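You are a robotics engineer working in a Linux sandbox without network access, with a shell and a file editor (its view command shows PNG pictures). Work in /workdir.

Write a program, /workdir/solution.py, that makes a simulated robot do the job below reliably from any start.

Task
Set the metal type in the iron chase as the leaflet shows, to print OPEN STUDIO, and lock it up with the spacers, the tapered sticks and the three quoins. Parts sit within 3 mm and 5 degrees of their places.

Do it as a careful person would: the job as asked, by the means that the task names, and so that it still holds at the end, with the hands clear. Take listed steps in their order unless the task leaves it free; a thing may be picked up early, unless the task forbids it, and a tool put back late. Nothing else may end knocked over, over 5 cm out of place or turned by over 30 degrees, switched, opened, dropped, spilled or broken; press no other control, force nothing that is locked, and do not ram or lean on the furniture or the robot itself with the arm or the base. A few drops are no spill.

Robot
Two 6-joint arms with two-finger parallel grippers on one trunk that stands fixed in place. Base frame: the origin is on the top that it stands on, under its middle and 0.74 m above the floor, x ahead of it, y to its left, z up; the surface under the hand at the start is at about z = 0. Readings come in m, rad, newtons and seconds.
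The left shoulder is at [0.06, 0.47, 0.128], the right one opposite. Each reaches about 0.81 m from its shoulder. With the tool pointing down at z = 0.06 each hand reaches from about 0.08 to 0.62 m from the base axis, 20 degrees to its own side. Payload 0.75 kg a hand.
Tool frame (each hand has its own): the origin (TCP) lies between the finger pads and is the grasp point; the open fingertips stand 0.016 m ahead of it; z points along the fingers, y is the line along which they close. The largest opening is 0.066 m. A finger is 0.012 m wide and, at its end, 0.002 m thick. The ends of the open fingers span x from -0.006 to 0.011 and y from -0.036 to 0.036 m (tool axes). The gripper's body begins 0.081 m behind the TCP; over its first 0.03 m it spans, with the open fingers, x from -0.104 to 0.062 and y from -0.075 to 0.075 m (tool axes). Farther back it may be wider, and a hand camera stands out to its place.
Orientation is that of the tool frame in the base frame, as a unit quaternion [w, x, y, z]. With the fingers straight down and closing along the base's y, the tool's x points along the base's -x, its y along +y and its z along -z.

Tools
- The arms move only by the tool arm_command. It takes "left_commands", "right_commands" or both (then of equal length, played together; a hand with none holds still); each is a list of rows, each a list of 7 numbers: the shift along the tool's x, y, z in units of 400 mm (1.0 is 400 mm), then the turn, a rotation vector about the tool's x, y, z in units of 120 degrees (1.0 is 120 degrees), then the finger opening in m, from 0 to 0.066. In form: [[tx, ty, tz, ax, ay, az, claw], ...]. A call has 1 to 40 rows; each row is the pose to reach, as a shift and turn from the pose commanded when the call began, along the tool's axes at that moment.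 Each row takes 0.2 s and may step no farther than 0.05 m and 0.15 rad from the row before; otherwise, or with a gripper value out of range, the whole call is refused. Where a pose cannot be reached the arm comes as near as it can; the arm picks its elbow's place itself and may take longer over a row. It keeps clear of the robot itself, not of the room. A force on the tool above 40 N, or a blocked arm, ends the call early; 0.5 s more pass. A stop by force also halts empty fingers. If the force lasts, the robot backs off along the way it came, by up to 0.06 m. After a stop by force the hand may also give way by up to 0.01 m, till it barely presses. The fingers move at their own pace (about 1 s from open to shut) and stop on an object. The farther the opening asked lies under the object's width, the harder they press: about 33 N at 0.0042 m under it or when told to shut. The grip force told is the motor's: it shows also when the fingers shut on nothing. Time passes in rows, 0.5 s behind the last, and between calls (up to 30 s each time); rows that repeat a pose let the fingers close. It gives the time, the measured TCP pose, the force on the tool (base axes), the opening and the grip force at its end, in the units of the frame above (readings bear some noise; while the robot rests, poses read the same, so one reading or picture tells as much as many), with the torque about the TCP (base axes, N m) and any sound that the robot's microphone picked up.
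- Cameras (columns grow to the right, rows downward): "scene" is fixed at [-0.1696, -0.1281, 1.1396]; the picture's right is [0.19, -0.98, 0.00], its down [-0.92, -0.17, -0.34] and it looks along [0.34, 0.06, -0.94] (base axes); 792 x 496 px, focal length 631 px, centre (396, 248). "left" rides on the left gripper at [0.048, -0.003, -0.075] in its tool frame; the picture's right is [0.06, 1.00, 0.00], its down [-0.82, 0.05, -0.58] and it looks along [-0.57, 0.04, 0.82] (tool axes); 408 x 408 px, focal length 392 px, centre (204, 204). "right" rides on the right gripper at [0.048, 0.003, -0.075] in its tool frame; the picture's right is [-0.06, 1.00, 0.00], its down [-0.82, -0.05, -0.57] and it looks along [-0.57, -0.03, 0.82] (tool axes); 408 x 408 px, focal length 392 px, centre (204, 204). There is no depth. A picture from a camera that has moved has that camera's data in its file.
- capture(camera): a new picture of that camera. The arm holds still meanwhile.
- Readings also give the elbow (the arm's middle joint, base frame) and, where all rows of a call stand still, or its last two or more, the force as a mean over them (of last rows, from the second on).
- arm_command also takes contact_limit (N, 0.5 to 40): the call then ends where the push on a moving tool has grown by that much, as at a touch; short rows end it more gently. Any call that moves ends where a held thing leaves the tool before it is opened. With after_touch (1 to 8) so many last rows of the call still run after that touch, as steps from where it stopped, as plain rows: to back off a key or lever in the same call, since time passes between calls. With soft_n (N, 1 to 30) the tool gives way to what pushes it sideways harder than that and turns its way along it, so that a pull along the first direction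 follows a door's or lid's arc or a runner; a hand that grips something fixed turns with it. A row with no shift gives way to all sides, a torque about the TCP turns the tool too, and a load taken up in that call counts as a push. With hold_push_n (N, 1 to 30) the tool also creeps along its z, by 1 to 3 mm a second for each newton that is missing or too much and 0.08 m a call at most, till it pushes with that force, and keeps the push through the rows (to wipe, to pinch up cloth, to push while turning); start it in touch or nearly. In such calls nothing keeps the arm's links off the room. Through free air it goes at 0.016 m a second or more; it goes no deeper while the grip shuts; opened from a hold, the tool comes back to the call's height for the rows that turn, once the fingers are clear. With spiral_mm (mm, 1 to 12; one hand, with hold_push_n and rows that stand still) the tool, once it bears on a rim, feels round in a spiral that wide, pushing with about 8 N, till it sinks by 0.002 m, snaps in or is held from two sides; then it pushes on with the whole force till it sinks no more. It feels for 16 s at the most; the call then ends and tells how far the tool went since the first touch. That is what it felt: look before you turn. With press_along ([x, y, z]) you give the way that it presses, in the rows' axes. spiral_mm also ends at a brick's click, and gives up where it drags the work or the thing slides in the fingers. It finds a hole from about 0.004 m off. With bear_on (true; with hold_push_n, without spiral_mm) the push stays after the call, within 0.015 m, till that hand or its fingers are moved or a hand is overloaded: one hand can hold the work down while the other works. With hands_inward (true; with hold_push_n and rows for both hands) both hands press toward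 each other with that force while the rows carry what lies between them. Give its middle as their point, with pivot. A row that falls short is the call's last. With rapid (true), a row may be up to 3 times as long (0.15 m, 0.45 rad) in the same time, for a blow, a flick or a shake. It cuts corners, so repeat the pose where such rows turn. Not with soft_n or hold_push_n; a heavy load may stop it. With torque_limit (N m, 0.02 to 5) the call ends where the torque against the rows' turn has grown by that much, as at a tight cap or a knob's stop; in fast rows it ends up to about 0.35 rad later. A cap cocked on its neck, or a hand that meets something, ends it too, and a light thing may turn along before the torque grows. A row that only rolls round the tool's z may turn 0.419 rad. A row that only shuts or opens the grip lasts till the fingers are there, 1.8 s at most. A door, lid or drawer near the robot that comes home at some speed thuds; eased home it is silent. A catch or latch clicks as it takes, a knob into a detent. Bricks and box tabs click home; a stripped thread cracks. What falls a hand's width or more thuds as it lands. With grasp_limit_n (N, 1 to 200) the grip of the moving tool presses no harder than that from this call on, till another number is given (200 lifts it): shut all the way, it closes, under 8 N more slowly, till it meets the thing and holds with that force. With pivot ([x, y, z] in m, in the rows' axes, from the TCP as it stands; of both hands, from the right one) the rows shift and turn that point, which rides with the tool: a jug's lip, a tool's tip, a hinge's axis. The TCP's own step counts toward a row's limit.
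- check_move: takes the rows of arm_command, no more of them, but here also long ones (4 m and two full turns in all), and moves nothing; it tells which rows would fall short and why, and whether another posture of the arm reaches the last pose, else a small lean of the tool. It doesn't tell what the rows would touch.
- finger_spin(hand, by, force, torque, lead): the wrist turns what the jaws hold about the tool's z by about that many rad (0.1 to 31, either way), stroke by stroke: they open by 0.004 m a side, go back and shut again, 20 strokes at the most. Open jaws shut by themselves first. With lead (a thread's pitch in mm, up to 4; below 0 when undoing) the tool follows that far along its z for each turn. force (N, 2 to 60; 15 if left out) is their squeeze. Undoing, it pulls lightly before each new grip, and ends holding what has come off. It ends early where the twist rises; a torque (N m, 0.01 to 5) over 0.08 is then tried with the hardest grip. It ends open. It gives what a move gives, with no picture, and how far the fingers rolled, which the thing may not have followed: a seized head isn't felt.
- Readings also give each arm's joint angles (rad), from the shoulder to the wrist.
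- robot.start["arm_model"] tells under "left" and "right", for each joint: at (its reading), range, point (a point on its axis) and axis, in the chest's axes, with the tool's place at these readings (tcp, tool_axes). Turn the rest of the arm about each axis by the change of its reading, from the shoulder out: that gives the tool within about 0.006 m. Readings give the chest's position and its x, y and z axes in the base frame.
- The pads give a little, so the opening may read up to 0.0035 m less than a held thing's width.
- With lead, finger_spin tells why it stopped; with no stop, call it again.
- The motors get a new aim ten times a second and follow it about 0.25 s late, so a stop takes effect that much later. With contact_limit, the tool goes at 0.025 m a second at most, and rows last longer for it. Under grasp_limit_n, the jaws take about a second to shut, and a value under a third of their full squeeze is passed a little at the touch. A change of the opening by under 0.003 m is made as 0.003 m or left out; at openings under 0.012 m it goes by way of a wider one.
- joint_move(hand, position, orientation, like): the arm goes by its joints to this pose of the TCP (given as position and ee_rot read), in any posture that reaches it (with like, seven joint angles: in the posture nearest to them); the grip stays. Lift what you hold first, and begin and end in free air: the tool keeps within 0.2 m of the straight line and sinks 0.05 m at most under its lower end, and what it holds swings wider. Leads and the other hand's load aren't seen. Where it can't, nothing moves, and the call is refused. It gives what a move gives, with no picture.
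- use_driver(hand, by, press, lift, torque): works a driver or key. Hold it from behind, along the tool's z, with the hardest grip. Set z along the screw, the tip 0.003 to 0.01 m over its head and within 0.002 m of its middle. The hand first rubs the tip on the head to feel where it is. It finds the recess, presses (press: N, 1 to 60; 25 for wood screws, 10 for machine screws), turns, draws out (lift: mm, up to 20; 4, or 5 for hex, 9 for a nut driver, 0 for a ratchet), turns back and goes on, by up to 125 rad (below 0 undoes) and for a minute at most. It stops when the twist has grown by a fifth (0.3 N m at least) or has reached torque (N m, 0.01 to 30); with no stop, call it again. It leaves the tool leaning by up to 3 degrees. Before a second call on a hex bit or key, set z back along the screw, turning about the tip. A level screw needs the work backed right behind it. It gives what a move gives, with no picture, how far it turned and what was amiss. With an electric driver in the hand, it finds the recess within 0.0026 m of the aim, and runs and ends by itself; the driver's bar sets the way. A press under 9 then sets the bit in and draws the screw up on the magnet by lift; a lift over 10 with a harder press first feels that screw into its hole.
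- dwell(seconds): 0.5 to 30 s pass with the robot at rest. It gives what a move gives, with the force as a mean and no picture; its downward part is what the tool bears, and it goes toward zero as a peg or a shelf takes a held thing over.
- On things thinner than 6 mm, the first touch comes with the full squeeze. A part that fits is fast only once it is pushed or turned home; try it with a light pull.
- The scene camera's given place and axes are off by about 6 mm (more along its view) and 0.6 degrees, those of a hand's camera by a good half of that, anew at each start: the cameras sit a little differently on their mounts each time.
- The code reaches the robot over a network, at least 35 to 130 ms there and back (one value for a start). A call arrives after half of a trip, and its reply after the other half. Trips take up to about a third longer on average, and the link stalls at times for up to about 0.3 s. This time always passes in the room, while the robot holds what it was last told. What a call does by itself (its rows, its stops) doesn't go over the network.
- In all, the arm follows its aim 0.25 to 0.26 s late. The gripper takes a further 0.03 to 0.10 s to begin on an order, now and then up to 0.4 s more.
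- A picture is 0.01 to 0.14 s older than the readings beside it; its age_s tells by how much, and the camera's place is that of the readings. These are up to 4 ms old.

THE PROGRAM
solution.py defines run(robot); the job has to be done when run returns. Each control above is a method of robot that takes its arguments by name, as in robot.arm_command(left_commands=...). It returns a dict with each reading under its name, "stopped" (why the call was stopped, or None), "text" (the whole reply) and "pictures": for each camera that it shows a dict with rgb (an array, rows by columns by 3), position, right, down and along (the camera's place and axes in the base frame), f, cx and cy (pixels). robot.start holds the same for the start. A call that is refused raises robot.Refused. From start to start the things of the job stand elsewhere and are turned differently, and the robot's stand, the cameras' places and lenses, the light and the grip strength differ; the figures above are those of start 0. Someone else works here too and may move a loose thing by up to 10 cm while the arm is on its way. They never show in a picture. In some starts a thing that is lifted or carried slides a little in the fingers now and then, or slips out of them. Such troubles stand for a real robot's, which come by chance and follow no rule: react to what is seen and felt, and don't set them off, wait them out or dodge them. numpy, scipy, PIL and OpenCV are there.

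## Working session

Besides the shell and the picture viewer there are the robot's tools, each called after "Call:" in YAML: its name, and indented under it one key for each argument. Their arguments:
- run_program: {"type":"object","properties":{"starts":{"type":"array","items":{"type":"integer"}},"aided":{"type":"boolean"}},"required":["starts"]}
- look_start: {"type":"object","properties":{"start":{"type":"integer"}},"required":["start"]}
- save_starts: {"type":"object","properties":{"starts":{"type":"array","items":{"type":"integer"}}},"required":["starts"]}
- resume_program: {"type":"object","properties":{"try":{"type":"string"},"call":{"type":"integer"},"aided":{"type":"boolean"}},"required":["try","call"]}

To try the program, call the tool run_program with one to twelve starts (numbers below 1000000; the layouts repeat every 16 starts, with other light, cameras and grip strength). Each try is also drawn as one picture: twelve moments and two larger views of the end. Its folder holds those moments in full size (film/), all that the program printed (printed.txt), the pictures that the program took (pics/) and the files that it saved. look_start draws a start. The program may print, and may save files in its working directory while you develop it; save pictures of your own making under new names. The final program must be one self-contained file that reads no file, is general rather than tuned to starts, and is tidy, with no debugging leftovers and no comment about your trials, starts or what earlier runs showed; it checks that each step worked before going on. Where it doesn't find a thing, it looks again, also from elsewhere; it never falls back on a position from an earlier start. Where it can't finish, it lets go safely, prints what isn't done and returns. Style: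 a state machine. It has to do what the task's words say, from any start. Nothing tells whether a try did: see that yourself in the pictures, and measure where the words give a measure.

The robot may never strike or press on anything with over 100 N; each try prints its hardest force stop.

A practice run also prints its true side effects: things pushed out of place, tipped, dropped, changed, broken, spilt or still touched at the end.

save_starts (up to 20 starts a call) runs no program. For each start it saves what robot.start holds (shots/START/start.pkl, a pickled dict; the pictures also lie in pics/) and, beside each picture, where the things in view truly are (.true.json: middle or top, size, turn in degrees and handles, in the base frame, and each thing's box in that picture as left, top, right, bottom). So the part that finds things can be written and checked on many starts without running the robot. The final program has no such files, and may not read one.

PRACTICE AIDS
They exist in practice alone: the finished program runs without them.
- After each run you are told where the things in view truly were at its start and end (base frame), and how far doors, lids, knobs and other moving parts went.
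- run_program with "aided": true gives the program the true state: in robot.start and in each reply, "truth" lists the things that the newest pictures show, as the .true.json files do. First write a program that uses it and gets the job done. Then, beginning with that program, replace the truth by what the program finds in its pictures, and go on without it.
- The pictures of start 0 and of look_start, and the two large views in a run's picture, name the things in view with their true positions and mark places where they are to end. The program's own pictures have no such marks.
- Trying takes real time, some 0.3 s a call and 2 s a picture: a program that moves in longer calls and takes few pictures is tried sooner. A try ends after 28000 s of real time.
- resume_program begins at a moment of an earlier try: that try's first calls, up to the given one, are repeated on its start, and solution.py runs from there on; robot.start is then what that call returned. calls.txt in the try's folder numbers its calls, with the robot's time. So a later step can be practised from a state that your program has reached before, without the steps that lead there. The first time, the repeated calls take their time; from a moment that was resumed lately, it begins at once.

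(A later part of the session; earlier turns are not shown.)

```bash
cd /workdir; cat src/45_calib.py src/50_shapes.py src/52_parts.py src/55_room.py
```

```text
# ---------------------------------------------------------------------------------------------
# Self-calibration on the table's grain
# ---------------------------------------------------------------------------------------------

GRAIN_HEIGHT = 0.5 * MM


def wood_chroma(views):
    """The table's colour as this camera gives it: the commonest warm colour in its pictures."""
    colours = np.concatenate([chroma(view.log)[view.room > 15][::11] for view in views])
    colours = colours[(colours[:, 0] < -0.25) & (colours[:, 1] > -0.45)]
    middle = np.median(colours, 0)
    return np.median(colours[norm(colours - middle) < 0.15], 0)


def grain_features(view):
    """Marks in the table's grain: their pixels, their rough places and their descriptors."""
    cell, cells = 0.7 * MM, 560
    middle = view.on_plane(view.lens.centre - (0, 60), 0)
    steps = (np.arange(cells) - cells / 2) * cell
    points = np.stack([*np.meshgrid(middle[0] + steps, middle[1] + steps), np.zeros((cells, cells))], -1)
    pixels = view.pixels(points)
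    log = sample(view.log, pixels)
    wood = (norm(chroma(log) - view.arm.wood) < 0.2) & (sample(view.room, pixels) > 8)
    wood = cv2.morphologyEx(wood.astype(np.uint8), cv2.MORPH_CLOSE, np.ones((11, 11)))
    grey = log.mean(-1)
    grey = cv2.GaussianBlur(grey, (0, 0), 0.8) - cv2.GaussianBlur(grey, (0, 0), 7)
    marks, descriptors = cv2.SIFT_create(900, contrastThreshold=0.02).detectAndCompute(
        np.clip(128 + 900 * grey, 0, 255).astype(np.uint8), cv2.erode(wood, np.ones((13, 13))))
    if len(marks) < 12:
        return None
    places = middle[:2] + (np.array([mark.pt for mark in marks]) - 0.25 - cells / 2) * cell
    return view.pixels(np.c_[places, np.zeros(len(places))]), places, descriptors


def match_grain(views):
    """Rows of: two views' numbers and the rays along which they see the same mark."""
    found = [(number, grain_features(view)) for number, view in enumerate(views)]
    rows = []
    for (i, first), (j, second) in itertools.combinations([item for item in found if item[1]], 2):
        if norm(first[1].mean(0) - second[1].mean(0)) > 0.35:
            continue
        gaps = np.hypot(*(first[1].T[:, :, None] - second[1].T[:, None, :]))
        pairs = cv2.BFMatcher().knnMatch(first[2], second[2], k=2, mask=(gaps < 0.1).astype(np.uint8))
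        pairs = np.array([(pair[0].queryIdx, pair[0].trainIdx) for pair in pairs
                          if len(pair) == 2 and pair[0].distance < 0.75 * pair[1].distance])
        if len(pairs) < 12:
            continue
        warp, agree = cv2.findHomography(first[1][pairs[:, 0]] / MM, second[1][pairs[:, 1]] / MM, cv2.RANSAC, 0.9)
        if warp is None or agree.sum() < 12:
            continue
        pairs = pairs[agree[:, 0] > 0]
        for a, b in pairs[::len(pairs) // 50 + 1]:
            rows.append(np.r_[i, j, views[i].lens.rays(first[0][a]), views[j].lens.rays(second[0][b])])
    return np.array(rows).reshape(-1, 8)


def calibrate(arms, views):
    """Fits both arms' errors so that all pictures agree on the table. Gives each view's match count."""
    matches = match_grain(views)
    first, second = matches[:, 0].astype(int), matches[:, 1].astype(int)
    size = len(Kinematics.SPREAD)
    spread = np.r_[np.tile(Kinematics.SPREAD, len(arms)), np.tile([0.2 * MM] * 3 + [0.04 * DEG] * 3, len(views))]
    values = np.r_[np.concatenate([arm.kinematics.errors for arm in arms]), np.zeros(6 * len(views))]
    joints = np.array([view.joints for view in views])
    owner = np.array([arms.index(view.arm) for view in views])

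    def cameras(values):
        poses = np.zeros((len(views), 4, 4))
        nudges = screw(values[size * len(arms):].reshape(-1, 6))
        for number, arm in enumerate(arms):
            arm.kinematics.adopt(values[number * size:(number + 1) * size])
            own = owner == number
            poses[own] = arm.kinematics.pose(joints[own]) @ nudges[own] @ arm.kinematics.mount
        return poses

    def misses(a, b):
        rays = np.einsum('nij,nj->ni', a[:, :3, :3], matches[:, 2:5])
        marks = a[:, :3, 3] - rays * ((a[:, 2, 3] - GRAIN_HEIGHT) / rays[:, 2])[:, None]
        seen = np.einsum('nji,nj->ni', b[:, :3, :3], marks - b[:, :3, 3])
        return (seen[:, :2] / seen[:, 2:] - matches[:, 5:7]) * views[0].lens.focal

    tiny, rows = 1e-6, np.arange(len(matches))
    for round_number in range(18):
        poses = cameras(values)
        miss = misses(poses[first], poses[second])
        by_camera = np.zeros((len(matches), 2, len(views), 6))
        for axis, step in enumerate(screw(np.eye(6) * tiny)):
            by_camera[rows, :, first, axis] = (misses(poses[first] @ step, poses[second]) - miss) / tiny
            by_camera[rows, :, second, axis] = (misses(poses[first], poses[second] @ step) - miss) / tiny
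        chain = np.array([unscrew(inverse(poses) @ cameras(values + step)).ravel() / tiny
                          for step in np.eye(len(values)) * tiny]).T
        weight = np.repeat(2 / (1 + (norm(miss) / max(1.0, 80 * 0.65 ** round_number)) ** 2), 2)
        by_camera = by_camera.reshape(2 * len(matches), 6 * len(views))
        normal = chain.T @ (by_camera.T @ (by_camera * weight[:, None])) @ chain + np.diag(spread ** -2)
        slope = chain.T @ (by_camera.T @ (weight * miss.ravel())) + values / spread ** 2
        values = values - np.linalg.solve(normal, slope)
    cameras(values)
    for view, nudge in zip(views, screw(values[size * len(arms):].reshape(-1, 6))):
        view.settle(nudge)
    good = norm(miss) < 1.5
    return np.bincount(np.r_[first[good], second[good]], minlength=len(views))


# ---------------------------------------------------------------------------------------------
# Shapes. A solid is six planes (outward normal and offset), so that solids stack into one array
# ---------------------------------------------------------------------------------------------

def outward(outline):
    """The unit normals of an outline's sides, to the right of the way round it."""
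    sides = np.roll(outline, -1, 0) - outline
    return np.c_[sides[:, 1], -sides[:, 0]] / norm(sides)[:, None]


def prism(outline, bottom, top):
    normals = outward(outline)
    return np.r_[np.c_[normals, np.zeros(4), -(normals * outline).sum(1)], [[0, 0, 1, -top], [0, 0, -1, bottom]]]


def rectangle(x, y, length, width):
    return np.array([(x, y), (x + length, y), (x + length, y + width), (x, y + width)], float)


NO_SOLIDS = np.zeros((0, 6, 4))


def plane_gaps(points, solids):
    return np.tensordot(points, solids[..., :3], (-1, -1)) + solids[..., 3]


def gap_to(points, solids):
    """About how far each point lies outside the nearest solid; below zero inside one."""
    return plane_gaps(points, solids).max(-1).min(-1, initial=1.0)


def hidden(points, eye, solids):
    """Which points a solid hides from the eye."""
    near, far = plane_gaps(points, solids) + 0.2 * MM, plane_gaps(eye, solids) + 0.2 * MM
    crossing = near / np.where(near == far, -1e-9, near - far)
    entry = np.where(far < near, crossing, 0).max(-1)
    leaving = np.where(far >= near, crossing, 1).min(-1)
    return (entry < leaving).any(-1)


def cut_up(outline, longest):
    """An outline's sides in pieces (n x 2 x 2), and each piece's outward normal."""
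    pieces, normals = [], []
    for start, end, normal in zip(outline, np.roll(outline, -1, 0), outward(outline)):
        stops = np.linspace(start, end, int(norm(end - start) / longest) + 2)
        pieces += zip(stops, stops[1:])
        normals += [normal] * (len(stops) - 1)
    return np.array(pieces), np.array(normals)


def at_height(points, height):
    return np.concatenate([points, np.zeros_like(points[..., :1]) + height], -1)


class Shape:
    """A thing's solids, its edges, and the outline of its mark: a raised glyph or a painted corner."""

    def __init__(self, solids, boxes, loops, mark_heights):
        self.solids = np.array(solids)
        self.outline, _, self.height = boxes[0]
        self.radius = norm(self.outline).max()
        self.mark_foot, self.mark_top = mark_heights
        longest = 5 * MM + self.radius / 10
        edges, weights = [], []
        for outline, bottom, top in boxes:
            flat, normals = cut_up(outline, longest)
            per_side = (normals @ normals.T > 0.99).sum(1)
            edges += [at_height(flat, bottom), at_height(flat, top),
                      np.stack([at_height(outline, bottom + MM), at_height(outline, top - MM)], 1)]
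            weights += [(3 / per_side) ** 0.7 * 0.7, (3 / per_side) ** 0.7 * 1.3, np.ones(4)]
        self.edges = np.concatenate(edges)
        self.rims = [outline for outline, _, _ in boxes]
        self.loops = loops
        cuts = [cut_up(loop, 8 * MM) for loop in loops]
        self.mark = np.concatenate([np.zeros((0, 2, 2))] + [pieces for pieces, _ in cuts])
        self.lighter = np.concatenate([np.zeros((0, 2))] + [normals for _, normals in cuts])
        self.weights = np.concatenate(weights + [np.ones(len(self.mark))])

    def pieces(self, eye):
        """All edge pieces. Of a raised mark, those that bound it as seen from the eye."""
        facing = ((eye[:2] - self.mark[:, 0]) * self.lighter).sum(-1) > 0
        heights = np.where(facing, self.mark_foot, self.mark_top)
        return np.concatenate([self.edges, at_height(self.mark, heights[:, None, None])])

    def solids_at(self, pose):
        return self.solids @ inverse(pose)


# ---------------------------------------------------------------------------------------------
# The job as the leaflet shows it. Outlines are in millimetres from the chase's inner corner at
# the white mark: x runs down the page and y to the right
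# ---------------------------------------------------------------------------------------------

BED, WALL, FLOOR, RIM = np.array([153, 209]), 14, 8 * MM, 24 * MM
# Colours of top faces: blueness and greenness against the table's.
GREY, BROWN, YELLOW = (0.58, 0.18), (0.0, -0.28), (-0.38, 0.0)
GREEN, BLUE, RED = (0.68, 0.77), (1.43, 0.5), (-0.36, -0.69)


def loop(*numbers):
    return np.reshape(numbers, (-1, 2)).astype(float)


def mirrored(axis, *numbers):
    half = loop(*numbers)
    return np.r_[half, half[::-1] * np.where(np.arange(2) == axis, -1, 1)]


def half_turned(*numbers):
    return np.r_[loop(*numbers), -loop(*numbers)]


# Glyphs about their blocks' middles. Each loop has the glyph on its left.
STAR_ANGLES = np.arange(16) * np.pi / 8
GLYPHS = {
    'star': [np.c_[np.cos(STAR_ANGLES), np.sin(STAR_ANGLES)] * np.tile([9.5, 4.5], 8)[:, None]],
    'N': [half_turned(-18.5, -13.5, 18.5, -13.5, 18.5, -5, 1, 5, 18.5, 5)],
    'E': [mirrored(0, 4.5, -8, 4.5, 1, 9.5, 1, 9.5, -10, 18.5, -10, 18.5, 10)],
    'P': [loop(-18.5, 10.5, -18.5, 0, -17.4, -4.7, -14.6, -8.3, -10, -10.2, -6, -10.5, -1.5, -10.2, 3, -8.3, 5.9, -4.7,
               7, 1.5, 18.5, 1.5, 18.5, 10.5), loop(-9.5, 1.5, -2, 1.5, -2.6, -1.2, -5.8, -2.5, -9, -1.2)],
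    'O': [mirrored(0, 3, -12.7, 9, -11.6, 14, -9, 17.3, -4.7, 18.5, 0, 17.3, 4.7, 14, 9, 9, 11.6, 3, 12.7),
          mirrored(0, 3, 5.3, 7, 4.2, 9.2, 1.7, 9.2, -1.7, 7, -4.2, 3, -5.3)],
    'I': [rectangle(-18.5, -6, 37, 12)],
    'D': [mirrored(0, 3, -12, 10.5, -10.4, 16, -6.2, 18.5, 0.5, 18.5, 12), mirrored(0, 9.5, 3, 8.5, -1.2, 4, -3.5)],
    'U': [mirrored(1, 9.5, -1.3, 6.5, -3.5, -18.5, -3.5, -18.5, -12.5, 6, -12.5, 11.7, -11.1, 16, -7.5, 18.3, -2.7)],
    'T': [mirrored(1, -18.5, -11.5, -9.5, -11.5, -9.5, -4.5, 18.5, -4.5)],
    'S': [loop(-18.4, -1.1, -17.1, -5, -14.6, -8, -11.2, -9.7, -7, -10.2, -7, -3, -9.8, -2.2, -10.6, 0, -9.4, 2.4,
               -7.3, 2.7, -5.3, -0.1, -3.3, -5.5, -1.3, -7.9, 2.3, -10.1, 7.1, -10.7, 11, -10.2, 15, -8.1, 17.3, -5.1,
               18.5, 0, 17.3, 5.4, 14.5, 8.7, 11, 10.3, 5.5, 10.8, 5.5, 3.6, 8.6, 3.2, 9.7, 0.5, 8.6, -2.1, 6.4, -2.3,
               2.4, 5.9, -2.7, 10, -7.5, 10.8, -13.5, 9.3, -16.3, 7.1, -18, 3.5)],
}
BLOCK_WIDTHS = {'star': 22, 'N': 30, 'E': 23, 'P': 24, 'O': 29, 'I': 15, 'D': 27, 'U': 28, 'T': 26, 'S': 25}


@dataclass(eq=False)
class Part:
    """A thing of the job. Its place is given in the chase's frame, its pose in the base frame.

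    A reversible part may go in turned by half a turn. A quoin's wedge is the way out of its slot.
    """
    name: str
    shape: Shape
    colour: tuple
    place: np.ndarray = None
    reversible: bool = False
    wedge: tuple = None
    pose: np.ndarray = None

    @property
    def solids(self):
        return self.shape.solids_at(self.pose)


def make_chase():
    inner = rectangle(*-BED / 2, *BED) * MM
    outer = rectangle(*-BED / 2 - WALL, *BED + 2 * WALL) * MM
    walls = [prism(np.array([outer[k - 1], outer[k], inner[k], inner[k - 1]]), 0, RIM) for k in range(4)]
    corner = outer[0] + loop(2.6, 2.6, 2.6, 40, 11, 40, 11, 11, 40, 11, 40, 2.6) * MM
    shape = Shape(walls + [prism(outer, 0, FLOOR)], [(outer, 0, RIM), (inner, FLOOR, RIM)], [corner], (RIM, RIM))
    return Part('chase', shape, GREY)


def make_part(name, outline, height, colour, reversible=False, glyph=(), wedge=None):
    middle = outline.mean(0)
    outline = (outline - middle) * MM
    raised = 3 * MM if glyph else 0
    shape = Shape([prism(outline, 0, height * MM)], [(outline, 0, height * MM)],
                  [points * MM for points in glyph], (height * MM, height * MM + raised))
    return Part(name, shape, colour, shift(*(middle - BED / 2) * MM, FLOOR), reversible, wedge)


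def make_row(top, signs):
    lefts = 17 + np.cumsum([0] + [BLOCK_WIDTHS[sign] for sign in signs])
    return [make_part(f'{sign} block', rectangle(top, left, 42, BLOCK_WIDTHS[sign]), 20, GREY,
                      sign in ('star', 'N', 'O', 'I'), GLYPHS[sign]) for sign, left in zip(signs, lefts)]


def make_parts():
    """The parts in the order in which they go in."""
    return [
        make_part('short spacer', rectangle(0, 0, 108, 17), 16, BROWN, True),
        make_part('long spacer', rectangle(0, 17, 17, 149), 16, BROWN, True),
        *make_row(17, ['star', 'N', 'E', 'P', 'O', 'star']),
        make_part('thin strip', rectangle(59, 17, 8, 149), 16, YELLOW, True),
        *make_row(67, 'OIDUTS'),
        make_part('short stick', loop(0, 167, 108, 167, 108, 178.2, 0, 191.7), 16, GREY),
        make_part('long stick', loop(109, 0, 139, 0, 118.25, 166, 109, 166), 16, GREY),
        make_part('green quoin', loop(40, 187.9, 76, 183.4, 76, 209, 40, 209), 20, GREEN, wedge=(1, -1 / 16)),
        make_part('red quoin', loop(136.5, 24.5, 153, 24.5, 153, 60.5, 132, 60.5), 20, RED, wedge=(-1 / 16, 1)),
        make_part('blue quoin', loop(126.5, 104.5, 153, 104.5, 153, 140.5, 122, 140.5), 20, BLUE, wedge=(-1 / 16, 1))]


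# ---------------------------------------------------------------------------------------------
# Clearance from the big things, and ways between poses
# ---------------------------------------------------------------------------------------------

class Room:
    """The things that stand taller than the parts: the post, the arms' feet and the leaflet."""

    LEAFLET_LEAN, LEAFLET_HALF = 17 * DEG, 0.22
    NEXT_BENCH = -0.665
    TALLEST_PART = 0.036

    def __init__(self, arms):
        # Upright cylinders: x, y, radius, top.
        self.cylinders = [(0, 0, 0.05, 0.06), (0, 0, 0.036, 1.0)]
        for arm in arms:
            x, y, _ = arm.kinematics.shoulder
            self.cylinders += [(x, y, 0.106, 0.02), (x, y, 0.072, 0.085), (x, y, 0.058, 0.175), (x - 0.12, y, 0.06, 0.06)]
        # The middle of the leaflet's foot, with x pointing behind it. Till it is found, all the far side is shunned.
        self.leaflet, self.leaflet_half = level(0.475, 0, 0), 0.36

    def set_leaflet(self, pose):
        self.leaflet, self.leaflet_half = pose, self.LEAFLET_HALF

    @property
    def solids(self):
        """The leaflet, a tent."""
        tent = prism(rectangle(0, -self.leaflet_half, 0.25, 2 * self.leaflet_half), 0, 0.3)
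        tent[3] = tent[3] @ turn(1, -self.LEAFLET_LEAN)
        return tent[None] @ inverse(self.leaflet)

    def body_distance(self, points):
        x, y, z = np.moveaxis(points, -1, 0)
        gaps = []
        for cx, cy, radius, top in self.cylinders:
            out, up = np.hypot(x - cx, y - cy) - radius, z - top
            gaps.append(np.minimum(np.maximum(out, up), 0) + np.hypot(np.maximum(out, 0), np.maximum(up, 0)))
        return np.min(gaps, 0)

    def distance(self, points):
        next_bench = points[..., 1] - self.NEXT_BENCH + np.maximum(0, points[..., 2] - 0.3)
        return np.min([next_bench, gap_to(points, self.solids), self.body_distance(points)], 0)

    def body_clearance(self, poses):
        """The least gap between the hand and the robot's own post and feet."""
        return (self.body_distance(carry(poses, HAND_BALLS[:, :3])) - HAND_BALLS[:, 3]).min(-1)

    def clearance(self, poses, balls=HAND_BALLS):
        """The least gap between the hand (or these balls of the tool frame) and the big things."""
        return (self.distance(carry(poses, balls[:, :3])) - balls[:, 3]).min(-1)

    def strain(self, arm, poses):
        """How awkward each tool pose is for the arm; infinite where it must not work."""
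        joints = arm.kinematics.joints(poses)
        slack = np.minimum(joints - JOINT_LOW - (0, 0, 0.15, 0, 0, 0), JOINT_HIGH - joints).min(-1)
        gap = self.clearance(poses)
        lowest = (carry(poses, BODY_BALLS[:, :3])[..., 2] - BODY_BALLS[:, 3]).min(-1)
        past_post = (-arm.side * joints[..., 0] > 85 * DEG) & (norm(poses[..., :3, 3] - arm.kinematics.shoulder) > 0.45)
        usable = arm.kinematics.reaches(poses) & (slack > 0.04) & (gap > 5 * MM) & (lowest > self.TALLEST_PART) & ~past_post
        return np.where(usable, 4 * np.maximum(0, 0.25 - slack) + 50 * np.maximum(0, 0.03 - gap), np.inf)

    def way(self, arm, goal, balls=HAND_BALLS):
        """Tool poses, one to a row, from where the arm is to the goal."""
        kinematics, start = arm.kinematics, arm.goal
        first, last = kinematics.polar(start), kinematics.polar(goal)
        ends = self.clearance(np.array([start, goal]), balls)

        def attempt(stops, margin):
            poses = []
            for a, b in zip(stops, stops[1:]):
                change = np.abs(b - a)
                length = np.hypot(change[0] * max(a[1], b[1]), norm(change[1:3]))
                twist = np.hypot(abs(b[0] + b[3] - a[0] - a[3]), norm(change[4:]))
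                rows = int(max(length / 0.042, twist / 0.13)) + 1
                poses.append(kinematics.from_polar(a + np.outer(np.arange(1, rows + 1) / rows, b - a)))
            poses = np.concatenate(poses)
            rows = np.arange(len(poses))
            needed = np.minimum(margin, np.minimum(ends[0] + 0.002 * rows, ends[1] + 0.002 * rows[::-1]) - 0.001)
            free = kinematics.reaches(poses[:-1]).all() and (self.clearance(poses, balls) >= needed).all()
            return poses if free else None

        lowest = max(first[2], last[2])
        bearings = np.r_[np.linspace(first[0], last[0], 3), -arm.side * np.array([15, 40, 60]) * DEG]
        places = grid(bearings, [0.24, 0.3, 0.36, 0.42, 0.48], [lowest, lowest + 0.05])
        detours = norm((places - first[:3]) * (0.4, 1, 9)) + norm((places - last[:3]) * (0.4, 1, 9))
        routes = [[first, last]] + [[first, *[np.r_[place, turned] for turned in turns], last]
                                    for place in places[np.argsort(detours)]
                                    for turns in ([(first[3:] + last[3:]) / 2], [first[3:], last[3:]])]
        for margin, stops in itertools.product((0.03, 0.012), routes):
            poses = attempt(stops, margin)
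            if poses is not None:
                return poses
        raise Trouble(f'no free way for the {arm.hand} hand')
```

```bash
cd /workdir; cat src/56_fit.py src/57_search.py
```

```text
# ---------------------------------------------------------------------------------------------
# Fitting a shape to the edges in pictures
# ---------------------------------------------------------------------------------------------

class Trace:
    """How strong an edge the pictures show at and beside each visible edge piece of a shape."""

    STEPS = np.arange(-30, 31)
    ALONG = np.array([0.15, 0.38, 0.62, 0.85])[:, None, None]

    def __init__(self, shape, pose, views, solids, reach):
        solids = np.concatenate([solids, shape.solids_at(pose)])
        columns = zip(*[self.profiles(shape, pose, view, solids, reach) for view in views])
        contrast, self.slopes, self.steps, self.weights, self.on_mark = map(np.concatenate, columns)
        highest = maximum_filter1d(contrast, 7, axis=1)
        self.strength = contrast * highest / (highest ** 2 + 0.07 ** 2)
        self.peaks = np.where(contrast >= maximum_filter1d(contrast, 3, axis=1), self.strength, 0)
        self.offsets = self.steps[:, None] * self.STEPS[2:-2]

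    def profiles(self, shape, pose, view, solids, reach):
        pieces = shape.pieces(carry(inverse(pose), view.eye[None])[0])
        on_mark = np.arange(len(pieces)) >= len(shape.edges)
        ends = view.pixels(carry(pose, pieces))
        length = norm(ends[:, 1] - ends[:, 0])
        seen = (length > 1.5) & (sample(view.room, ends).min(1) > 5)
        seen[seen] = ~hidden(carry(pose, pieces[seen].mean(1)), view.eye, solids)
        pieces, ends, length, on_mark = pieces[seen], ends[seen], length[seen], on_mark[seen]
        along = ends[:, 1] - ends[:, 0]
        across = np.c_[-along[:, 1], along[:, 0]] / length[:, None]
        moved = view.pixels(carry(pose @ screw(np.eye(7, 6) * 1e-6), pieces.mean(1)))
        slopes = ((moved[:6] - moved[6]) * across).sum(-1).T / 1e-6
        steps = np.maximum(0.5, np.abs(slopes) @ reach / 28)
        pixels = (ends[:, None, None, 0] + along[:, None, None] * self.ALONG
                  + (across * steps[:, None])[:, None, None] * self.STEPS[:, None])
        colours = sample(view.smooth, pixels).mean(1)
        change = (colours[:, 4:] - colours[:, :-4]) / (colours.mean((1, 2))[:, None, None] + 10)
        contrast = np.where(on_mark[:, None], np.maximum(change[..., 1] * 0.6, 0), norm(change) / np.sqrt(3))
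        contrast *= sample(view.room, pixels[:, 1, 2:-2]) > 3 + 2 * steps[:, None]
        return contrast, slopes, steps, shape.weights[seen] * np.minimum(length / 8, 1), on_mark

    def at(self, twists):
        """Each piece's edge strength with the shape moved by each of these twists."""
        columns = np.rint(twists @ self.slopes.T / self.steps).astype(int) + len(self.STEPS) // 2 - 2
        return self.strength[np.arange(len(self.steps)), np.clip(columns, 0, len(self.STEPS) - 5)]

    def search(self, reach):
        """The best twist on a grid within reach."""
        twists = grid(*[np.linspace(-limit, limit, 11) if limit else [0.0] for limit in reach])
        pull = ((twists / np.maximum(reach, 1e-9)) ** 2).sum(1)
        return twists[np.argmax(self.at(twists) @ self.weights * (1 - 0.02 * pull))]

    def solve(self, gone, spread):
        """The twist that lays the pieces on their nearest edges, and its standard deviations."""
        twist, rows = np.zeros(6), np.arange(len(self.steps))
        for width in (2.5, 1.8, 1.2, 1.0):
            misses = self.offsets - (self.slopes @ twist)[:, None]
            belief = self.peaks / (1 + (misses / width) ** 2) ** 2
            best = belief.argmax(1)
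            weighted = self.slopes.T * belief[rows, best] * self.weights
            covariance = np.linalg.inv(weighted @ self.slopes + np.diag(spread ** -2))
            twist = covariance @ (weighted @ self.offsets[rows, best] - gone / spread ** 2)
        return twist, np.sqrt(np.diag(covariance))

    def agreement(self, twist, chosen):
        """How well the chosen pieces lie on edges, from 0 to 1; NaN if too few of them show."""
        near = np.abs(self.offsets - (self.slopes @ twist)[:, None]) < 1.3
        weights = self.weights * chosen
        return (self.peaks * near).max(1, initial=0) @ weights / weights.sum() if weights.sum() > 2.5 else np.nan


@dataclass
class Fit:
    pose: np.ndarray
    doubt: np.ndarray
    body: float
    mark: float

    @property
    def score(self):
        return np.nan_to_num(self.body if np.isnan(self.mark) else 0.35 * self.body + 0.65 * self.mark)


def flat_reach(shape, distance):
    """How far a shape that lies flat is looked for: in x, y and yaw. A bar is looked for farther along its length."""
    extent = np.ptp(shape.outline, axis=0)
    return np.r_[distance * np.where(extent > 3 * extent[::-1], 2, 1), 0, 0, 0, min(distance / shape.radius, 12 * DEG)]


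def fit_shape(shape, pose, views, solids, reach, spread=None):
    """Refines a pose. It is searched for within reach, and then let go as far as spread allows."""
    spread = np.maximum(reach if spread is None else spread, 1e-7)
    start = pose
    for share in (1, 0.3):
        pose = pose @ screw(Trace(shape, pose, views, solids, reach * share).search(reach * share))
    for _ in range(2):
        trace = Trace(shape, pose, views, solids, np.zeros(6))
        twist, doubt = trace.solve(unscrew(inverse(start) @ pose), spread)
        pose = pose @ screw(twist)
    return Fit(pose, doubt, trace.agreement(twist, ~trace.on_mark), trace.agreement(twist, trace.on_mark))


# ---------------------------------------------------------------------------------------------
# Searching the table
# ---------------------------------------------------------------------------------------------

TABLE = np.array([(-0.08, -0.62), (0.72, 0.58)])
HALF_TURN = turn(2, np.pi)


class Chart:
    """The table from above at one height: the strength of edges in eight directions, and the colour."""

    CELL = 1.5 * MM

    def __init__(self, views, height, area, solids):
        axes = [np.arange(*ends, self.CELL) for ends in area.T]
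        self.points = points = at_height(np.stack(np.meshgrid(*axes, indexing='ij'), -1), height)
        angles = np.arange(8) * np.pi / 8
        sums = np.zeros(points.shape[:2] + (11,), np.float32)
        for view in views:
            low, high = np.maximum(0, (view.eye[:2] + [[-0.33], [0.33]] - area[0]) / self.CELL).astype(int)
            near = points[low[0]:high[0], low[1]:high[1]]
            if not near.size:
                continue
            pixels, away = view.pixels(near), norm(near - view.eye)
            weight = ((view.eye[2] - height) / away) ** 6 / away * (sample(view.room, pixels) > 8)
            weight[weight > 0] *= ~hidden(near[weight > 0], view.eye, solids)
            log = sample(view.log, pixels)
            down, right = (cv2.Sobel(log, -1, dx, dy, scale=0.25) for dx, dy in ((0, 1), (1, 0)))
            tensor = np.stack([down * down, 2 * down * right, right * right], -1).mean(2)
            power = tensor[..., :1] + tensor[..., 2:] + 1e-9
            share = tensor @ np.array([np.cos(angles) ** 2, np.cos(angles) * np.sin(angles), np.sin(angles) ** 2]) / power
            layers = [share ** 4 * power / (power + 0.1 ** 2), chroma(log) - view.arm.wood, np.ones_like(power)]
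            sums[low[0]:high[0], low[1]:high[1]] += np.concatenate(layers, -1) * weight[..., None]
        self.seen = sums[..., 10]
        means = sums / (sums[..., 10:] + 1e-4)
        self.edges = [cv2.dilate((250 * means[..., k]).astype(np.uint16), np.ones((2, 2))) for k in range(8)]
        self.colours = means[..., 8:10]

    def like(self, colour):
        return (250 * likeness(self.colours, colour) * (self.seen > 1e-3)).astype(np.uint16)

    def match(self, edge_probes, colour_probes, yaws, count, taken=NO_SOLIDS):
        """The best places, outside the taken solids, for a pattern of edges and colours: (score, x, y, yaw)."""
        rows, columns = self.seen.shape
        pad = int(max(norm(point) for point, _ in edge_probes + colour_probes) / self.CELL) + 2
        edges = [np.pad(layer, pad) for layer in self.edges]
        colours = {colour: np.pad(self.like(colour), pad) for colour in {colour for _, colour in colour_probes}}

        def mean(probes, yaw):
            total = np.zeros((rows, columns), np.uint16)
            for point, layer in probes:
                row, column = np.rint(turn(2, yaw)[:2, :2] @ point / self.CELL).astype(int) + pad
                total += layer[row:row + rows, column:column + columns]
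            return total * np.float32(1 / (250 * len(probes)))

        best, best_yaw = np.zeros((2, rows, columns), np.float32)
        for yaw in yaws:
            score = mean([(point, edges[round((angle + yaw) / np.pi * 8) % 8]) for point, angle in edge_probes], yaw)
            score *= mean([(point, colours[colour]) for point, colour in colour_probes], yaw)
            best_yaw[score > best] = yaw
            np.maximum(best, score, out=best)
        best[best > 0.2] *= gap_to(self.points[best > 0.2], taken) > 0
        found = []
        for _ in range(count):
            row, column = np.unravel_index(best.argmax(), best.shape)
            found.append((best[row, column], *self.points[row, column, :2], best_yaw[row, column]))
            cv2.circle(best, (int(column), int(row)), 12, 0, -1)
        return found


def probes(pieces, normals, count):
    """About so many points on edge pieces, each with the direction across its edge."""
    step = max(1, round(len(pieces) / count))
    return list(zip(pieces.mean(1), np.arctan2(normals[:, 1], normals[:, 0])))[::step]


def side_probes(outline, per_side):
    """As many probes on each side of an outline, so that a bar's ends count as much as its flanks."""
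    shares = (np.arange(per_side) + 1) / (per_side + 1)
    return [(start + (end - start) * share, np.arctan2(normal[1], normal[0]))
            for start, end, normal in zip(outline, np.roll(outline, -1, 0), outward(outline)) for share in shares]


def likeness(colours, colour):
    return 1 / (1 + (norm(colours - np.array(colour)) / (0.2 + 0.15 * norm(colour))) ** 4)


def top_points(shape):
    """Points spread over a shape's top face, off its middle."""
    a, b = grid([0.15, 0.38, 0.62, 0.85], [0.2, 0.8]).T[..., None]
    corners = np.roll(shape.outline, int(norm(shape.outline[1] - shape.outline[0]) < norm(shape.outline[2] - shape.outline[1])), 0)
    return (1 - b) * ((1 - a) * corners[0] + a * corners[1]) + b * ((1 - a) * corners[3] + a * corners[2])


def colour_match(part, pose, views, solids):
    """How like the part's colour its top shows at this pose, from 0 to 1."""
    points = carry(pose, at_height(top_points(part.shape), part.shape.height))
    likes = [0.0]
    for view in views:
        pixels = view.pixels(points)
        seen = (sample(view.room, pixels) > 5) & ~hidden(points, view.eye, solids)
        if seen.any():
            likes.append(likeness(chroma(sample(view.log, pixels[seen])) - view.arm.wood, part.colour).mean())
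    return max(likes)


def best_views(shape, pose, views, solids, count):
    """The views that show most of a shape at this pose, from near and from above."""
    points = carry(pose, at_height(cut_up(shape.outline, shape.radius / 3)[0][:, 0], shape.height))
    merits = []
    for view in views:
        away = norm(points - view.eye)
        seen = (sample(view.room, view.pixels(points)) > 6) & ~hidden(points, view.eye, solids)
        merits.append(seen.mean() * np.mean(seen * (view.eye[2] / away) ** 3 / away))
    return [views[k] for k in np.argsort(merits)[::-1][:count] if merits[k] > 0.25 * max(merits)]


def sightings(part, chart, base, views, solids, count):
    """Fits of the part wherever the chart shows something like it."""
    shape = part.shape
    if shape.mark_top > shape.mark_foot:
        edge_probes = side_probes(shape.outline, 4) + [probe for outline in shape.loops
                                                       for probe in probes(*cut_up(outline, 3 * MM), 36)]
    else:
        edge_probes = [probe for outline in shape.rims
                       for probe in side_probes(outline, 4) + probes(*cut_up(outline, 3 * MM), 20)]
    steps = int(np.pi * shape.radius / (2.5 * MM))
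    yaws = np.arange(steps if part.reversible or part.place is None else 2 * steps) * np.pi / steps
    fits = []
    colour_probes = [(point, part.colour) for point in top_points(shape)]
    for score, x, y, yaw in chart.match(edge_probes, colour_probes, yaws, count, solids - (0, 0, 0, 2 * MM)):
        poses = [level(x, y, yaw + flip, base) for flip in ([0] if part.reversible else [0, np.pi])]
        chosen = best_views(shape, poses[0], views, solids, 3 if part.place is not None else 8)
        if score < 0.25 or not chosen:
            continue
        fit = max((fit_shape(shape, pose, chosen, solids, flat_reach(shape, 4 * MM)) for pose in poses),
                  key=lambda fit: fit.score)
        fits.append((fit.score * min(1, 1.4 * colour_match(part, fit.pose, chosen, solids)), fit.pose, score))
    return fits


def overlap(part, pose, solids):
    """How deep the part would lie in these solids."""
    outline = cut_up(part.shape.outline, 4 * MM)[0][:, 0]
    points = at_height(np.r_[outline, outline / 2], part.shape.height / 2)
    return -gap_to(carry(pose, points), solids).min()


def search(parts, views, area, bases, solids):
    """Gives each part that the views show in this area its pose. The solids hide, and hold no part."""
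    charts, found, fixed = {}, {}, solids
    # A short bar also fits on a long one, so the longer things claim their places first.
    for size in sorted({part.shape.radius // 0.03 for part in parts}, reverse=True):
        candidates = []
        for part in [part for part in parts if part.shape.radius // 0.03 == size]:
            if part.name not in found:
                found[part.name] = []
                count = 2 + sum(other.name == part.name for other in parts)
                for base in bases:
                    storey = round((base + (part.shape.height + part.shape.mark_top) / 2) / (5.4 * MM))
                    if storey not in charts:
                        charts[storey] = Chart(views, storey * 5.4 * MM, area, fixed)
                    found[part.name] += sightings(part, charts[storey], base, views, solids, count)
            candidates += [(score, part, pose) for score, pose, _ in found[part.name]]
        for score, part, pose in sorted(candidates, key=lambda candidate: -candidate[0]):
            if part.pose is None and score > 0.5 and overlap(part, pose, solids) < 2.5 * MM:
                part.pose = pose
                solids = np.concatenate([solids, part.solids])
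    return found


def find_leaflet(views):
    """The middle of the leaflet's foot, with x pointing behind it, or None."""
    chart = Chart(views, 2 * MM, np.array([(0.33, -0.6), (0.72, 0.58)]), NO_SOLIDS)
    along = np.linspace(-0.2, 0.2, 21)
    colour_probes = [(np.array([x, y]), colour) for y in along for x, colour in ((7 * MM, GREY), (-7 * MM, (0, 0)))]
    colour_probes += [(np.array([5 * MM, y]), (0, 0)) for y in (-0.24, -0.23, -0.22, 0.22, 0.23, 0.24)]
    score, x, y, yaw = chart.match([(np.array([0, y]), 0) for y in along], colour_probes, span(35, 0.5) * DEG, 1)[0]
    return level(x, y, yaw) if score > 0.4 else None, score
```

```bash
cd /workdir; cat src/60_arm.py src/70_survey.py
```

```text
# ---------------------------------------------------------------------------------------------
# Moving an arm
# ---------------------------------------------------------------------------------------------

class Arm:
    """Moves one arm to true poses, allowing for its calibration, its sag and its joints' friction."""

    IDLE_FRICTION = np.array([2.4, 1.3, 2.2, 2.8, 2.8, 3.3]) * 1e-3

    def __init__(self, robot, hand):
        self.robot, self.hand = robot, hand
        self.side = 1 if hand == 'left' else -1
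        start, shot = robot.start, robot.start['pictures'][hand]
        self.lens = Lens(shot)
        shoulder = np.add(start['arm_model'][hand]['point'][1], (0, 0, start['chest position'][2]))
        self.kinematics = Kinematics(shoulder, inverse(self.read_pose(start)) @ camera_pose(shot))
        self.wood = None
        self.opening = WIDE_OPEN
        self.take(start)
        self.lose_aim()

    def read_pose(self, reply):
        w, x, y, z = reply[f'{self.hand}_ee_rot']
        pose = shift(*reply[f'{self.hand}_position'])
        pose[:3, :3] = Rotation.from_quat([x, y, z, w]).as_matrix()
        return pose

    def take(self, reply):
        self.read = self.read_pose(reply)
        self.joints = self.kinematics.read_joints(self.read)
        self.width = reply[f'{self.hand}_width']
        self.force = np.array(reply[f'{self.hand}_ft_force'])

    def lose_aim(self):
        """Notes that the commanded pose is known only roughly, as after a stop."""
        self.aim, self.wanted, self.aim_known = self.read, self.joints, False
        self.heading, self.bias = np.zeros((2, 6))

    def fix_aim(self):
        """Makes the commanded pose known exactly, by commanding it outright. Only in free air."""
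        x, y, z, w = Rotation.from_matrix(self.aim[:3, :3]).as_quat()
        try:
            self.take(self.robot.joint_move(hand=self.hand, position=self.aim[:3, 3].tolist(),
                                            orientation=[float(part) for part in (w, x, y, z)]))
            self.aim_known = True
        except self.robot.Refused:
            pass

    @property
    def pose(self):
        return self.kinematics.pose(self.joints)

    @property
    def goal(self):
        return self.kinematics.pose(self.wanted)

    @property
    def miss(self):
        """From where the fingertips are to where they should be."""
        return (self.goal @ FINGERTIPS - self.pose @ FINGERTIPS)[:3, 3]

    def aim_for(self, joints):
        """The pose to command so that the joints, moving as they last did, come to rest here."""
        upper, fore = np.sin(joints[1] + UPPER_ARM_BEND), np.sin(joints[1] + joints[2])
        sag = np.array([0, 0.0142 * upper + 0.0111 * fore, 0.0081 * fore, 0, 0, 0])
        return self.kinematics.read_pose(joints - sag + self.heading * (self.IDLE_FRICTION + 0.65 * np.abs(sag)) + self.bias)

    def follow(self, poses, opening=None, **options):
        """Runs the tool through true poses, one to a row. Gives why it stopped, or None."""
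        rows = self.kinematics.joints(np.array(poses))
        if np.isnan(rows).any():
            raise Trouble('a pose is out of reach')
        aims = []
        for joints in rows:
            self.heading = np.clip(self.heading + (joints - self.wanted) / 0.002, -1, 1)
            self.wanted = joints
            aims.append(self.aim_for(joints))
        return self.send(aims, opening, **options)

    def glide(self, goal, step=0.012, **options):
        """Moves along a straight line, and eases in."""
        start = self.goal
        change = unscrew(inverse(start) @ goal)
        rows = int(max(norm(change[:3]) / step, norm(change[3:]) / 0.08)) + 1
        shares = np.r_[np.arange(1, rows) / rows, 1 - 0.25 / rows, 1]
        return self.follow(start @ screw(np.outer(shares, change)), **options)

    def trim(self, sideways=1.0 * MM, upright=2.0 * MM):
        """Corrects the aim till the fingertips are this near to their goal."""
        for _ in range(4):
            if norm(self.miss[:2]) < sideways and abs(self.miss[2]) < upright:
                break
            errors = np.clip(self.wanted - self.joints, -0.015, 0.015)
            self.bias += errors * np.where(errors * self.heading > 0, 0.7, 0.35)
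            self.heading = np.where(np.abs(errors) > 0.003, np.sign(errors), self.heading)
            self.send([self.aim_for(self.wanted)])

    def grip(self, opening):
        self.send([self.aim], opening)

    def send(self, aims, opening=None, **options):
        """Sends commanded poses in as many calls as it takes. Gives why it stopped, or None."""
        self.opening = self.opening if opening is None else opening
        rows = []
        for last, aim in zip([self.aim] + aims, aims):
            step = unscrew(inverse(last) @ aim)
            parts = int(max(norm(step[:3]) / 0.049, norm(step[3:]) / 0.148)) + 1
            rows += [last @ screw(step * part / parts) for part in range(1, parts + 1)]
        while rows:
            steps = unscrew(inverse(self.aim) @ np.array(rows[:40]))
            far = np.flatnonzero((norm(steps[:, :3]) > 0.39) | (norm(steps[:, 3:]) > 2.05))
            steps = steps[:far[0]] if len(far) else steps
            reply = self.robot.arm_command(**self.commands(steps, self.opening), **options)
            self.take(reply)
            stopped = reply['stopped'] or next((reply[name] for name in reply if 'out of reach' in name), None)
            if stopped:
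                self.lose_aim()
                return stopped
            self.aim, rows = rows[len(steps) - 1], rows[len(steps):]
        return None

    def commands(self, steps, opening):
        rows = np.c_[steps[:, :3] / 0.4, steps[:, 3:] / (120 * DEG), np.full(len(steps), opening)]
        return {f'{self.hand}_commands': rows.round(9).tolist()}

    def may_follow(self, poses, opening):
        """Whether the robot would let the tool run through these true poses."""
        aims = self.kinematics.read_pose(self.kinematics.joints(poses))
        steps = unscrew(inverse(self.aim) @ aims[::-(len(aims) // 40 + 1)][::-1])
        for last, step in zip(steps, steps[1:]):
            long_way = step[3:] * (1 - 2 * np.pi / max(norm(step[3:]), 1e-9))
            if norm(long_way - last[3:]) < norm(step[3:] - last[3:]):
                step[3:] = long_way
        return 'short' not in self.robot.check_move(**self.commands(steps, opening))['text']

    def look(self):
        return View(self, self.robot.capture(camera=self.hand)['pictures'][self.hand])


# ---------------------------------------------------------------------------------------------
# The bench: what is known of the things on it, and how the arms get about and look at them
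# ---------------------------------------------------------------------------------------------

TABLE_CELLS = at_height(grid(np.arange(-0.04, 0.67, 0.02), np.arange(-0.6, 0.57, 0.02)), 0.01)
# Heights, yaws and pitches of the survey's pictures: varied, so that they calibrate the arm well.
SURVEY_STANCES = [(0.21, 0, -10), (0.21, 50, 10), (0.2, 100, -15), (0.15, 145, 15), (0.21, 90, 15), (0.21, 30, -20),
                  (0.21, -20, 10), (0.2, -70, -15), (0.21, -110, 10), (0.15, -145, -10), (0.21, -60, -5),
                  (0.21, 0, -15), (0.11, 20, 20), (0.1, -10, -10)]
FREE_HEIGHT = 0.05


def coverage(arm, tools, points, border=22):
    """Which of the points the hand's camera shows well from each of these tool poses."""
    cameras = tools @ arm.kinematics.mount
    pixels = arm.lens.pixels(carry(inverse(cameras), points))
    sight = cameras[..., None, :3, 3] - points
    steep = sight[..., 2] > np.cos(40 * DEG) * norm(sight)
    return steep & (sample(arm.lens.room(arm.kinematics.mount, WIDE_OPEN), pixels) > border)


def raised(tool, height=FREE_HEIGHT):
    """A tool pose moved straight up till the fingertips are at this height."""
    return shift(z=np.maximum(0, height - (tool @ FINGERTIPS)[..., 2, 3])) @ tool


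class Bench:
    def __init__(self, robot):
        self.arms = [Arm(robot, 'left'), Arm(robot, 'right')]
        self.room = Room(self.arms)
        self.chase, self.parts = make_chase(), make_parts()
        self.parked = set()

    def solids(self, *but):
        return np.concatenate([self.room.solids] + [thing.solids for thing in [self.chase] + self.parts
                                                    if thing.pose is not None and thing not in but])

    def in_chase(self, part):
        if part.pose is None or self.chase.pose is None:
            return False
        *across, height = (inverse(self.chase.pose) @ part.pose)[:3, 3]
        return (np.abs(across) < BED / 2 * MM).all() and abs(height - FLOOR) < 2 * MM

    # Getting about

    def other(self, arm):
        return self.arms[arm is self.arms[0]]

    def allows(self, arm, tool, opening):
        """Whether the robot lets a hand come down to this pose. It is asked only close to its own body."""
        if self.room.body_clearance(np.array([tool, raised(tool)])).min() > 0.045:
            return True
        self.park(self.other(arm))
        try:
            return arm.may_follow(np.r_[self.room.way(arm, raised(tool)), [tool]], opening)
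        except (Trouble, arm.robot.Refused):
            return False

    def travel(self, arm, goal, opening=None, load=np.zeros((0, 4))):
        """Takes a hand through free air, after the other hand has got out of the way."""
        self.park(self.other(arm))
        self.parked.discard(arm)
        self.move(arm, goal, opening, load)

    def move(self, arm, goal, opening, load):
        if not arm.aim_known:
            arm.fix_aim()
        arm.bias = np.zeros(6)
        poses = list(self.room.way(arm, goal, np.r_[HAND_BALLS, load]))
        before = poses[-2] if len(poses) > 1 else arm.goal
        easing = before @ screw(unscrew(inverse(before) @ goal) * 0.8)
        stopped = arm.follow(poses[:-1] + [easing, goal, goal], opening)
        if stopped:
            raise Trouble(f'the {arm.hand} hand was stopped on its way: {stopped}')

    def park(self, arm):
        if arm not in self.parked:
            rest = arm.kinematics.from_polar(np.array([-arm.side * 4 * DEG, 0.28, 0.2, 0, 0, 0]))
            self.move(arm, rest, WIDE_OPEN, np.zeros((0, 4)))
            self.parked.add(arm)

    # Looking over the table

    def outlook(self, arm, worth, heights, yaws, pitches):
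        """The tool pose that shows most of the table's cells by their worth, or None."""
        polar = grid(-arm.side * np.arange(-12, 110, 5) * DEG, np.arange(0.16, 0.62, 0.03), heights,
                     np.multiply(yaws, DEG), np.multiply(pitches, DEG), [0])
        tools = arm.kinematics.from_polar(polar)
        free = arm.kinematics.reaches(tools) & (self.room.clearance(tools) > 0.035) & (arm.side * tools[:, 1, 3] > -0.06)
        gains = coverage(arm, tools[free], TABLE_CELLS[worth > 0]) @ worth[worth > 0]
        effort = np.abs(polar[free] - arm.kinematics.polar(arm.goal)) @ (2, 5, 5, 1.5, 1.5, 1.5)
        return tools[free][np.argmax(gains / (12 + effort))] if gains.max(initial=0) > 2 else None

    def survey(self, arm):
        """Pictures of an arm's side of the table."""
        away = norm(TABLE_CELLS[:, :2] - arm.kinematics.shoulder[:2])
        worth = 1.0 * ((away < 0.62) & (away > 0.1) & (arm.side * TABLE_CELLS[:, 1] > -0.1))
        worth[self.room.distance(TABLE_CELLS) < 0] *= 0.4
        views = []
        for height, yaw, pitch in SURVEY_STANCES:
            tool = self.outlook(arm, worth + 0.02 * (worth > 0), [height], [yaw], [pitch])
            if tool is not None:
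                self.travel(arm, tool, WIDE_OPEN)
                views.append(arm.look())
                worth[coverage(arm, tool, TABLE_CELLS)] *= 0.25
        arm.wood = wood_chroma(views)
        return views

    def scan(self, worth, height):
        """Yields pictures, each of as many as it can of the table's cells that are still worth seeing."""
        worth = worth * (self.room.distance(TABLE_CELLS) > 0.01)
        for arm in sorted(self.arms, key=lambda arm: -arm.side * (worth @ TABLE_CELLS[:, 1])):
            for _ in range(14):
                tool = self.outlook(arm, worth, [height], range(-135, 136, 45), [-30, -10, 15])
                if tool is None:
                    break
                self.travel(arm, tool, WIDE_OPEN)
                worth[coverage(arm, tool, TABLE_CELLS, 40)] = 0
                yield arm.look()

    # Measuring one thing

    def close_up(self, arm, part):
        """The best tool pose from which to measure a part, or None."""
        shape = part.shape
        rim = carry(part.pose, at_height(cut_up(shape.outline, shape.radius / 3)[0][:, 0], shape.height))
        yaw, pitch, distance, angle = grid(np.arange(-180, 180, 20) * DEG, span(30, 10) * DEG, [0.16, 0.2, 0.24],
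                                           np.array([17, 24]) * DEG).T
        tools = tool_pose(0, 0, 0, yaw, pitch)
        target = arm.kinematics.mount[:3, 3] + distance[:, None] * np.c_[-np.sin(angle), 0 * angle, np.cos(angle)]
        tools[:, :3, 3] = rim.mean(0) - np.einsum('nij,nj->ni', tools[:, :3, :3], target)
        sight = (tools @ arm.kinematics.mount)[:, :3, 3] - rim.mean(0)
        effort = np.abs(arm.kinematics.joints(tools) - arm.wanted) @ (1, 1, 1, 0.5, 0.5, 0.5)
        costs = (self.room.strain(arm, tools) + 10 * (1 - coverage(arm, tools, rim, 18).mean(1))
                 + 12 * (1 - sight[:, 2] / distance) + 6 * distance + np.nan_to_num(effort))
        costs[((tools @ FINGERTIPS)[:, 2, 3] < FREE_HEIGHT) | (self.room.body_clearance(tools) < 0.04)] = np.inf
        return tools[costs.argmin()] if costs.min() < 9 else None

    def measure_chase(self, view):
        """Brings the chase's pose, and with it that of the parts in it, up to date. False if it is not there."""
        chase = self.chase
        fit = fit_shape(chase.shape, chase.pose, [view], self.solids(chase), flat_reach(chase.shape, 1.8 * MM))
        note('chase', fit, chase.pose)
        if np.isnan(fit.body) or fit.body < 0.5:
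            return bool(np.isnan(fit.body))
        for part in [part for part in self.parts if self.in_chase(part)]:
            part.pose = fit.pose @ inverse(chase.pose) @ part.pose
        chase.pose = fit.pose
        return True

    def measure(self, part, view, distance):
        """Brings a part's pose up to date. False if it does not show within that distance."""
        solids = self.solids(part)
        fit = fit_shape(part.shape, part.pose, [view], solids, flat_reach(part.shape, distance))
        colour = colour_match(part, fit.pose, [view], solids)
        note(part.name, fit, part.pose, colour)
        found = fit.score * min(1, 0.6 + colour) > 0.5
        if found:
            part.pose = fit.pose
        return found
```

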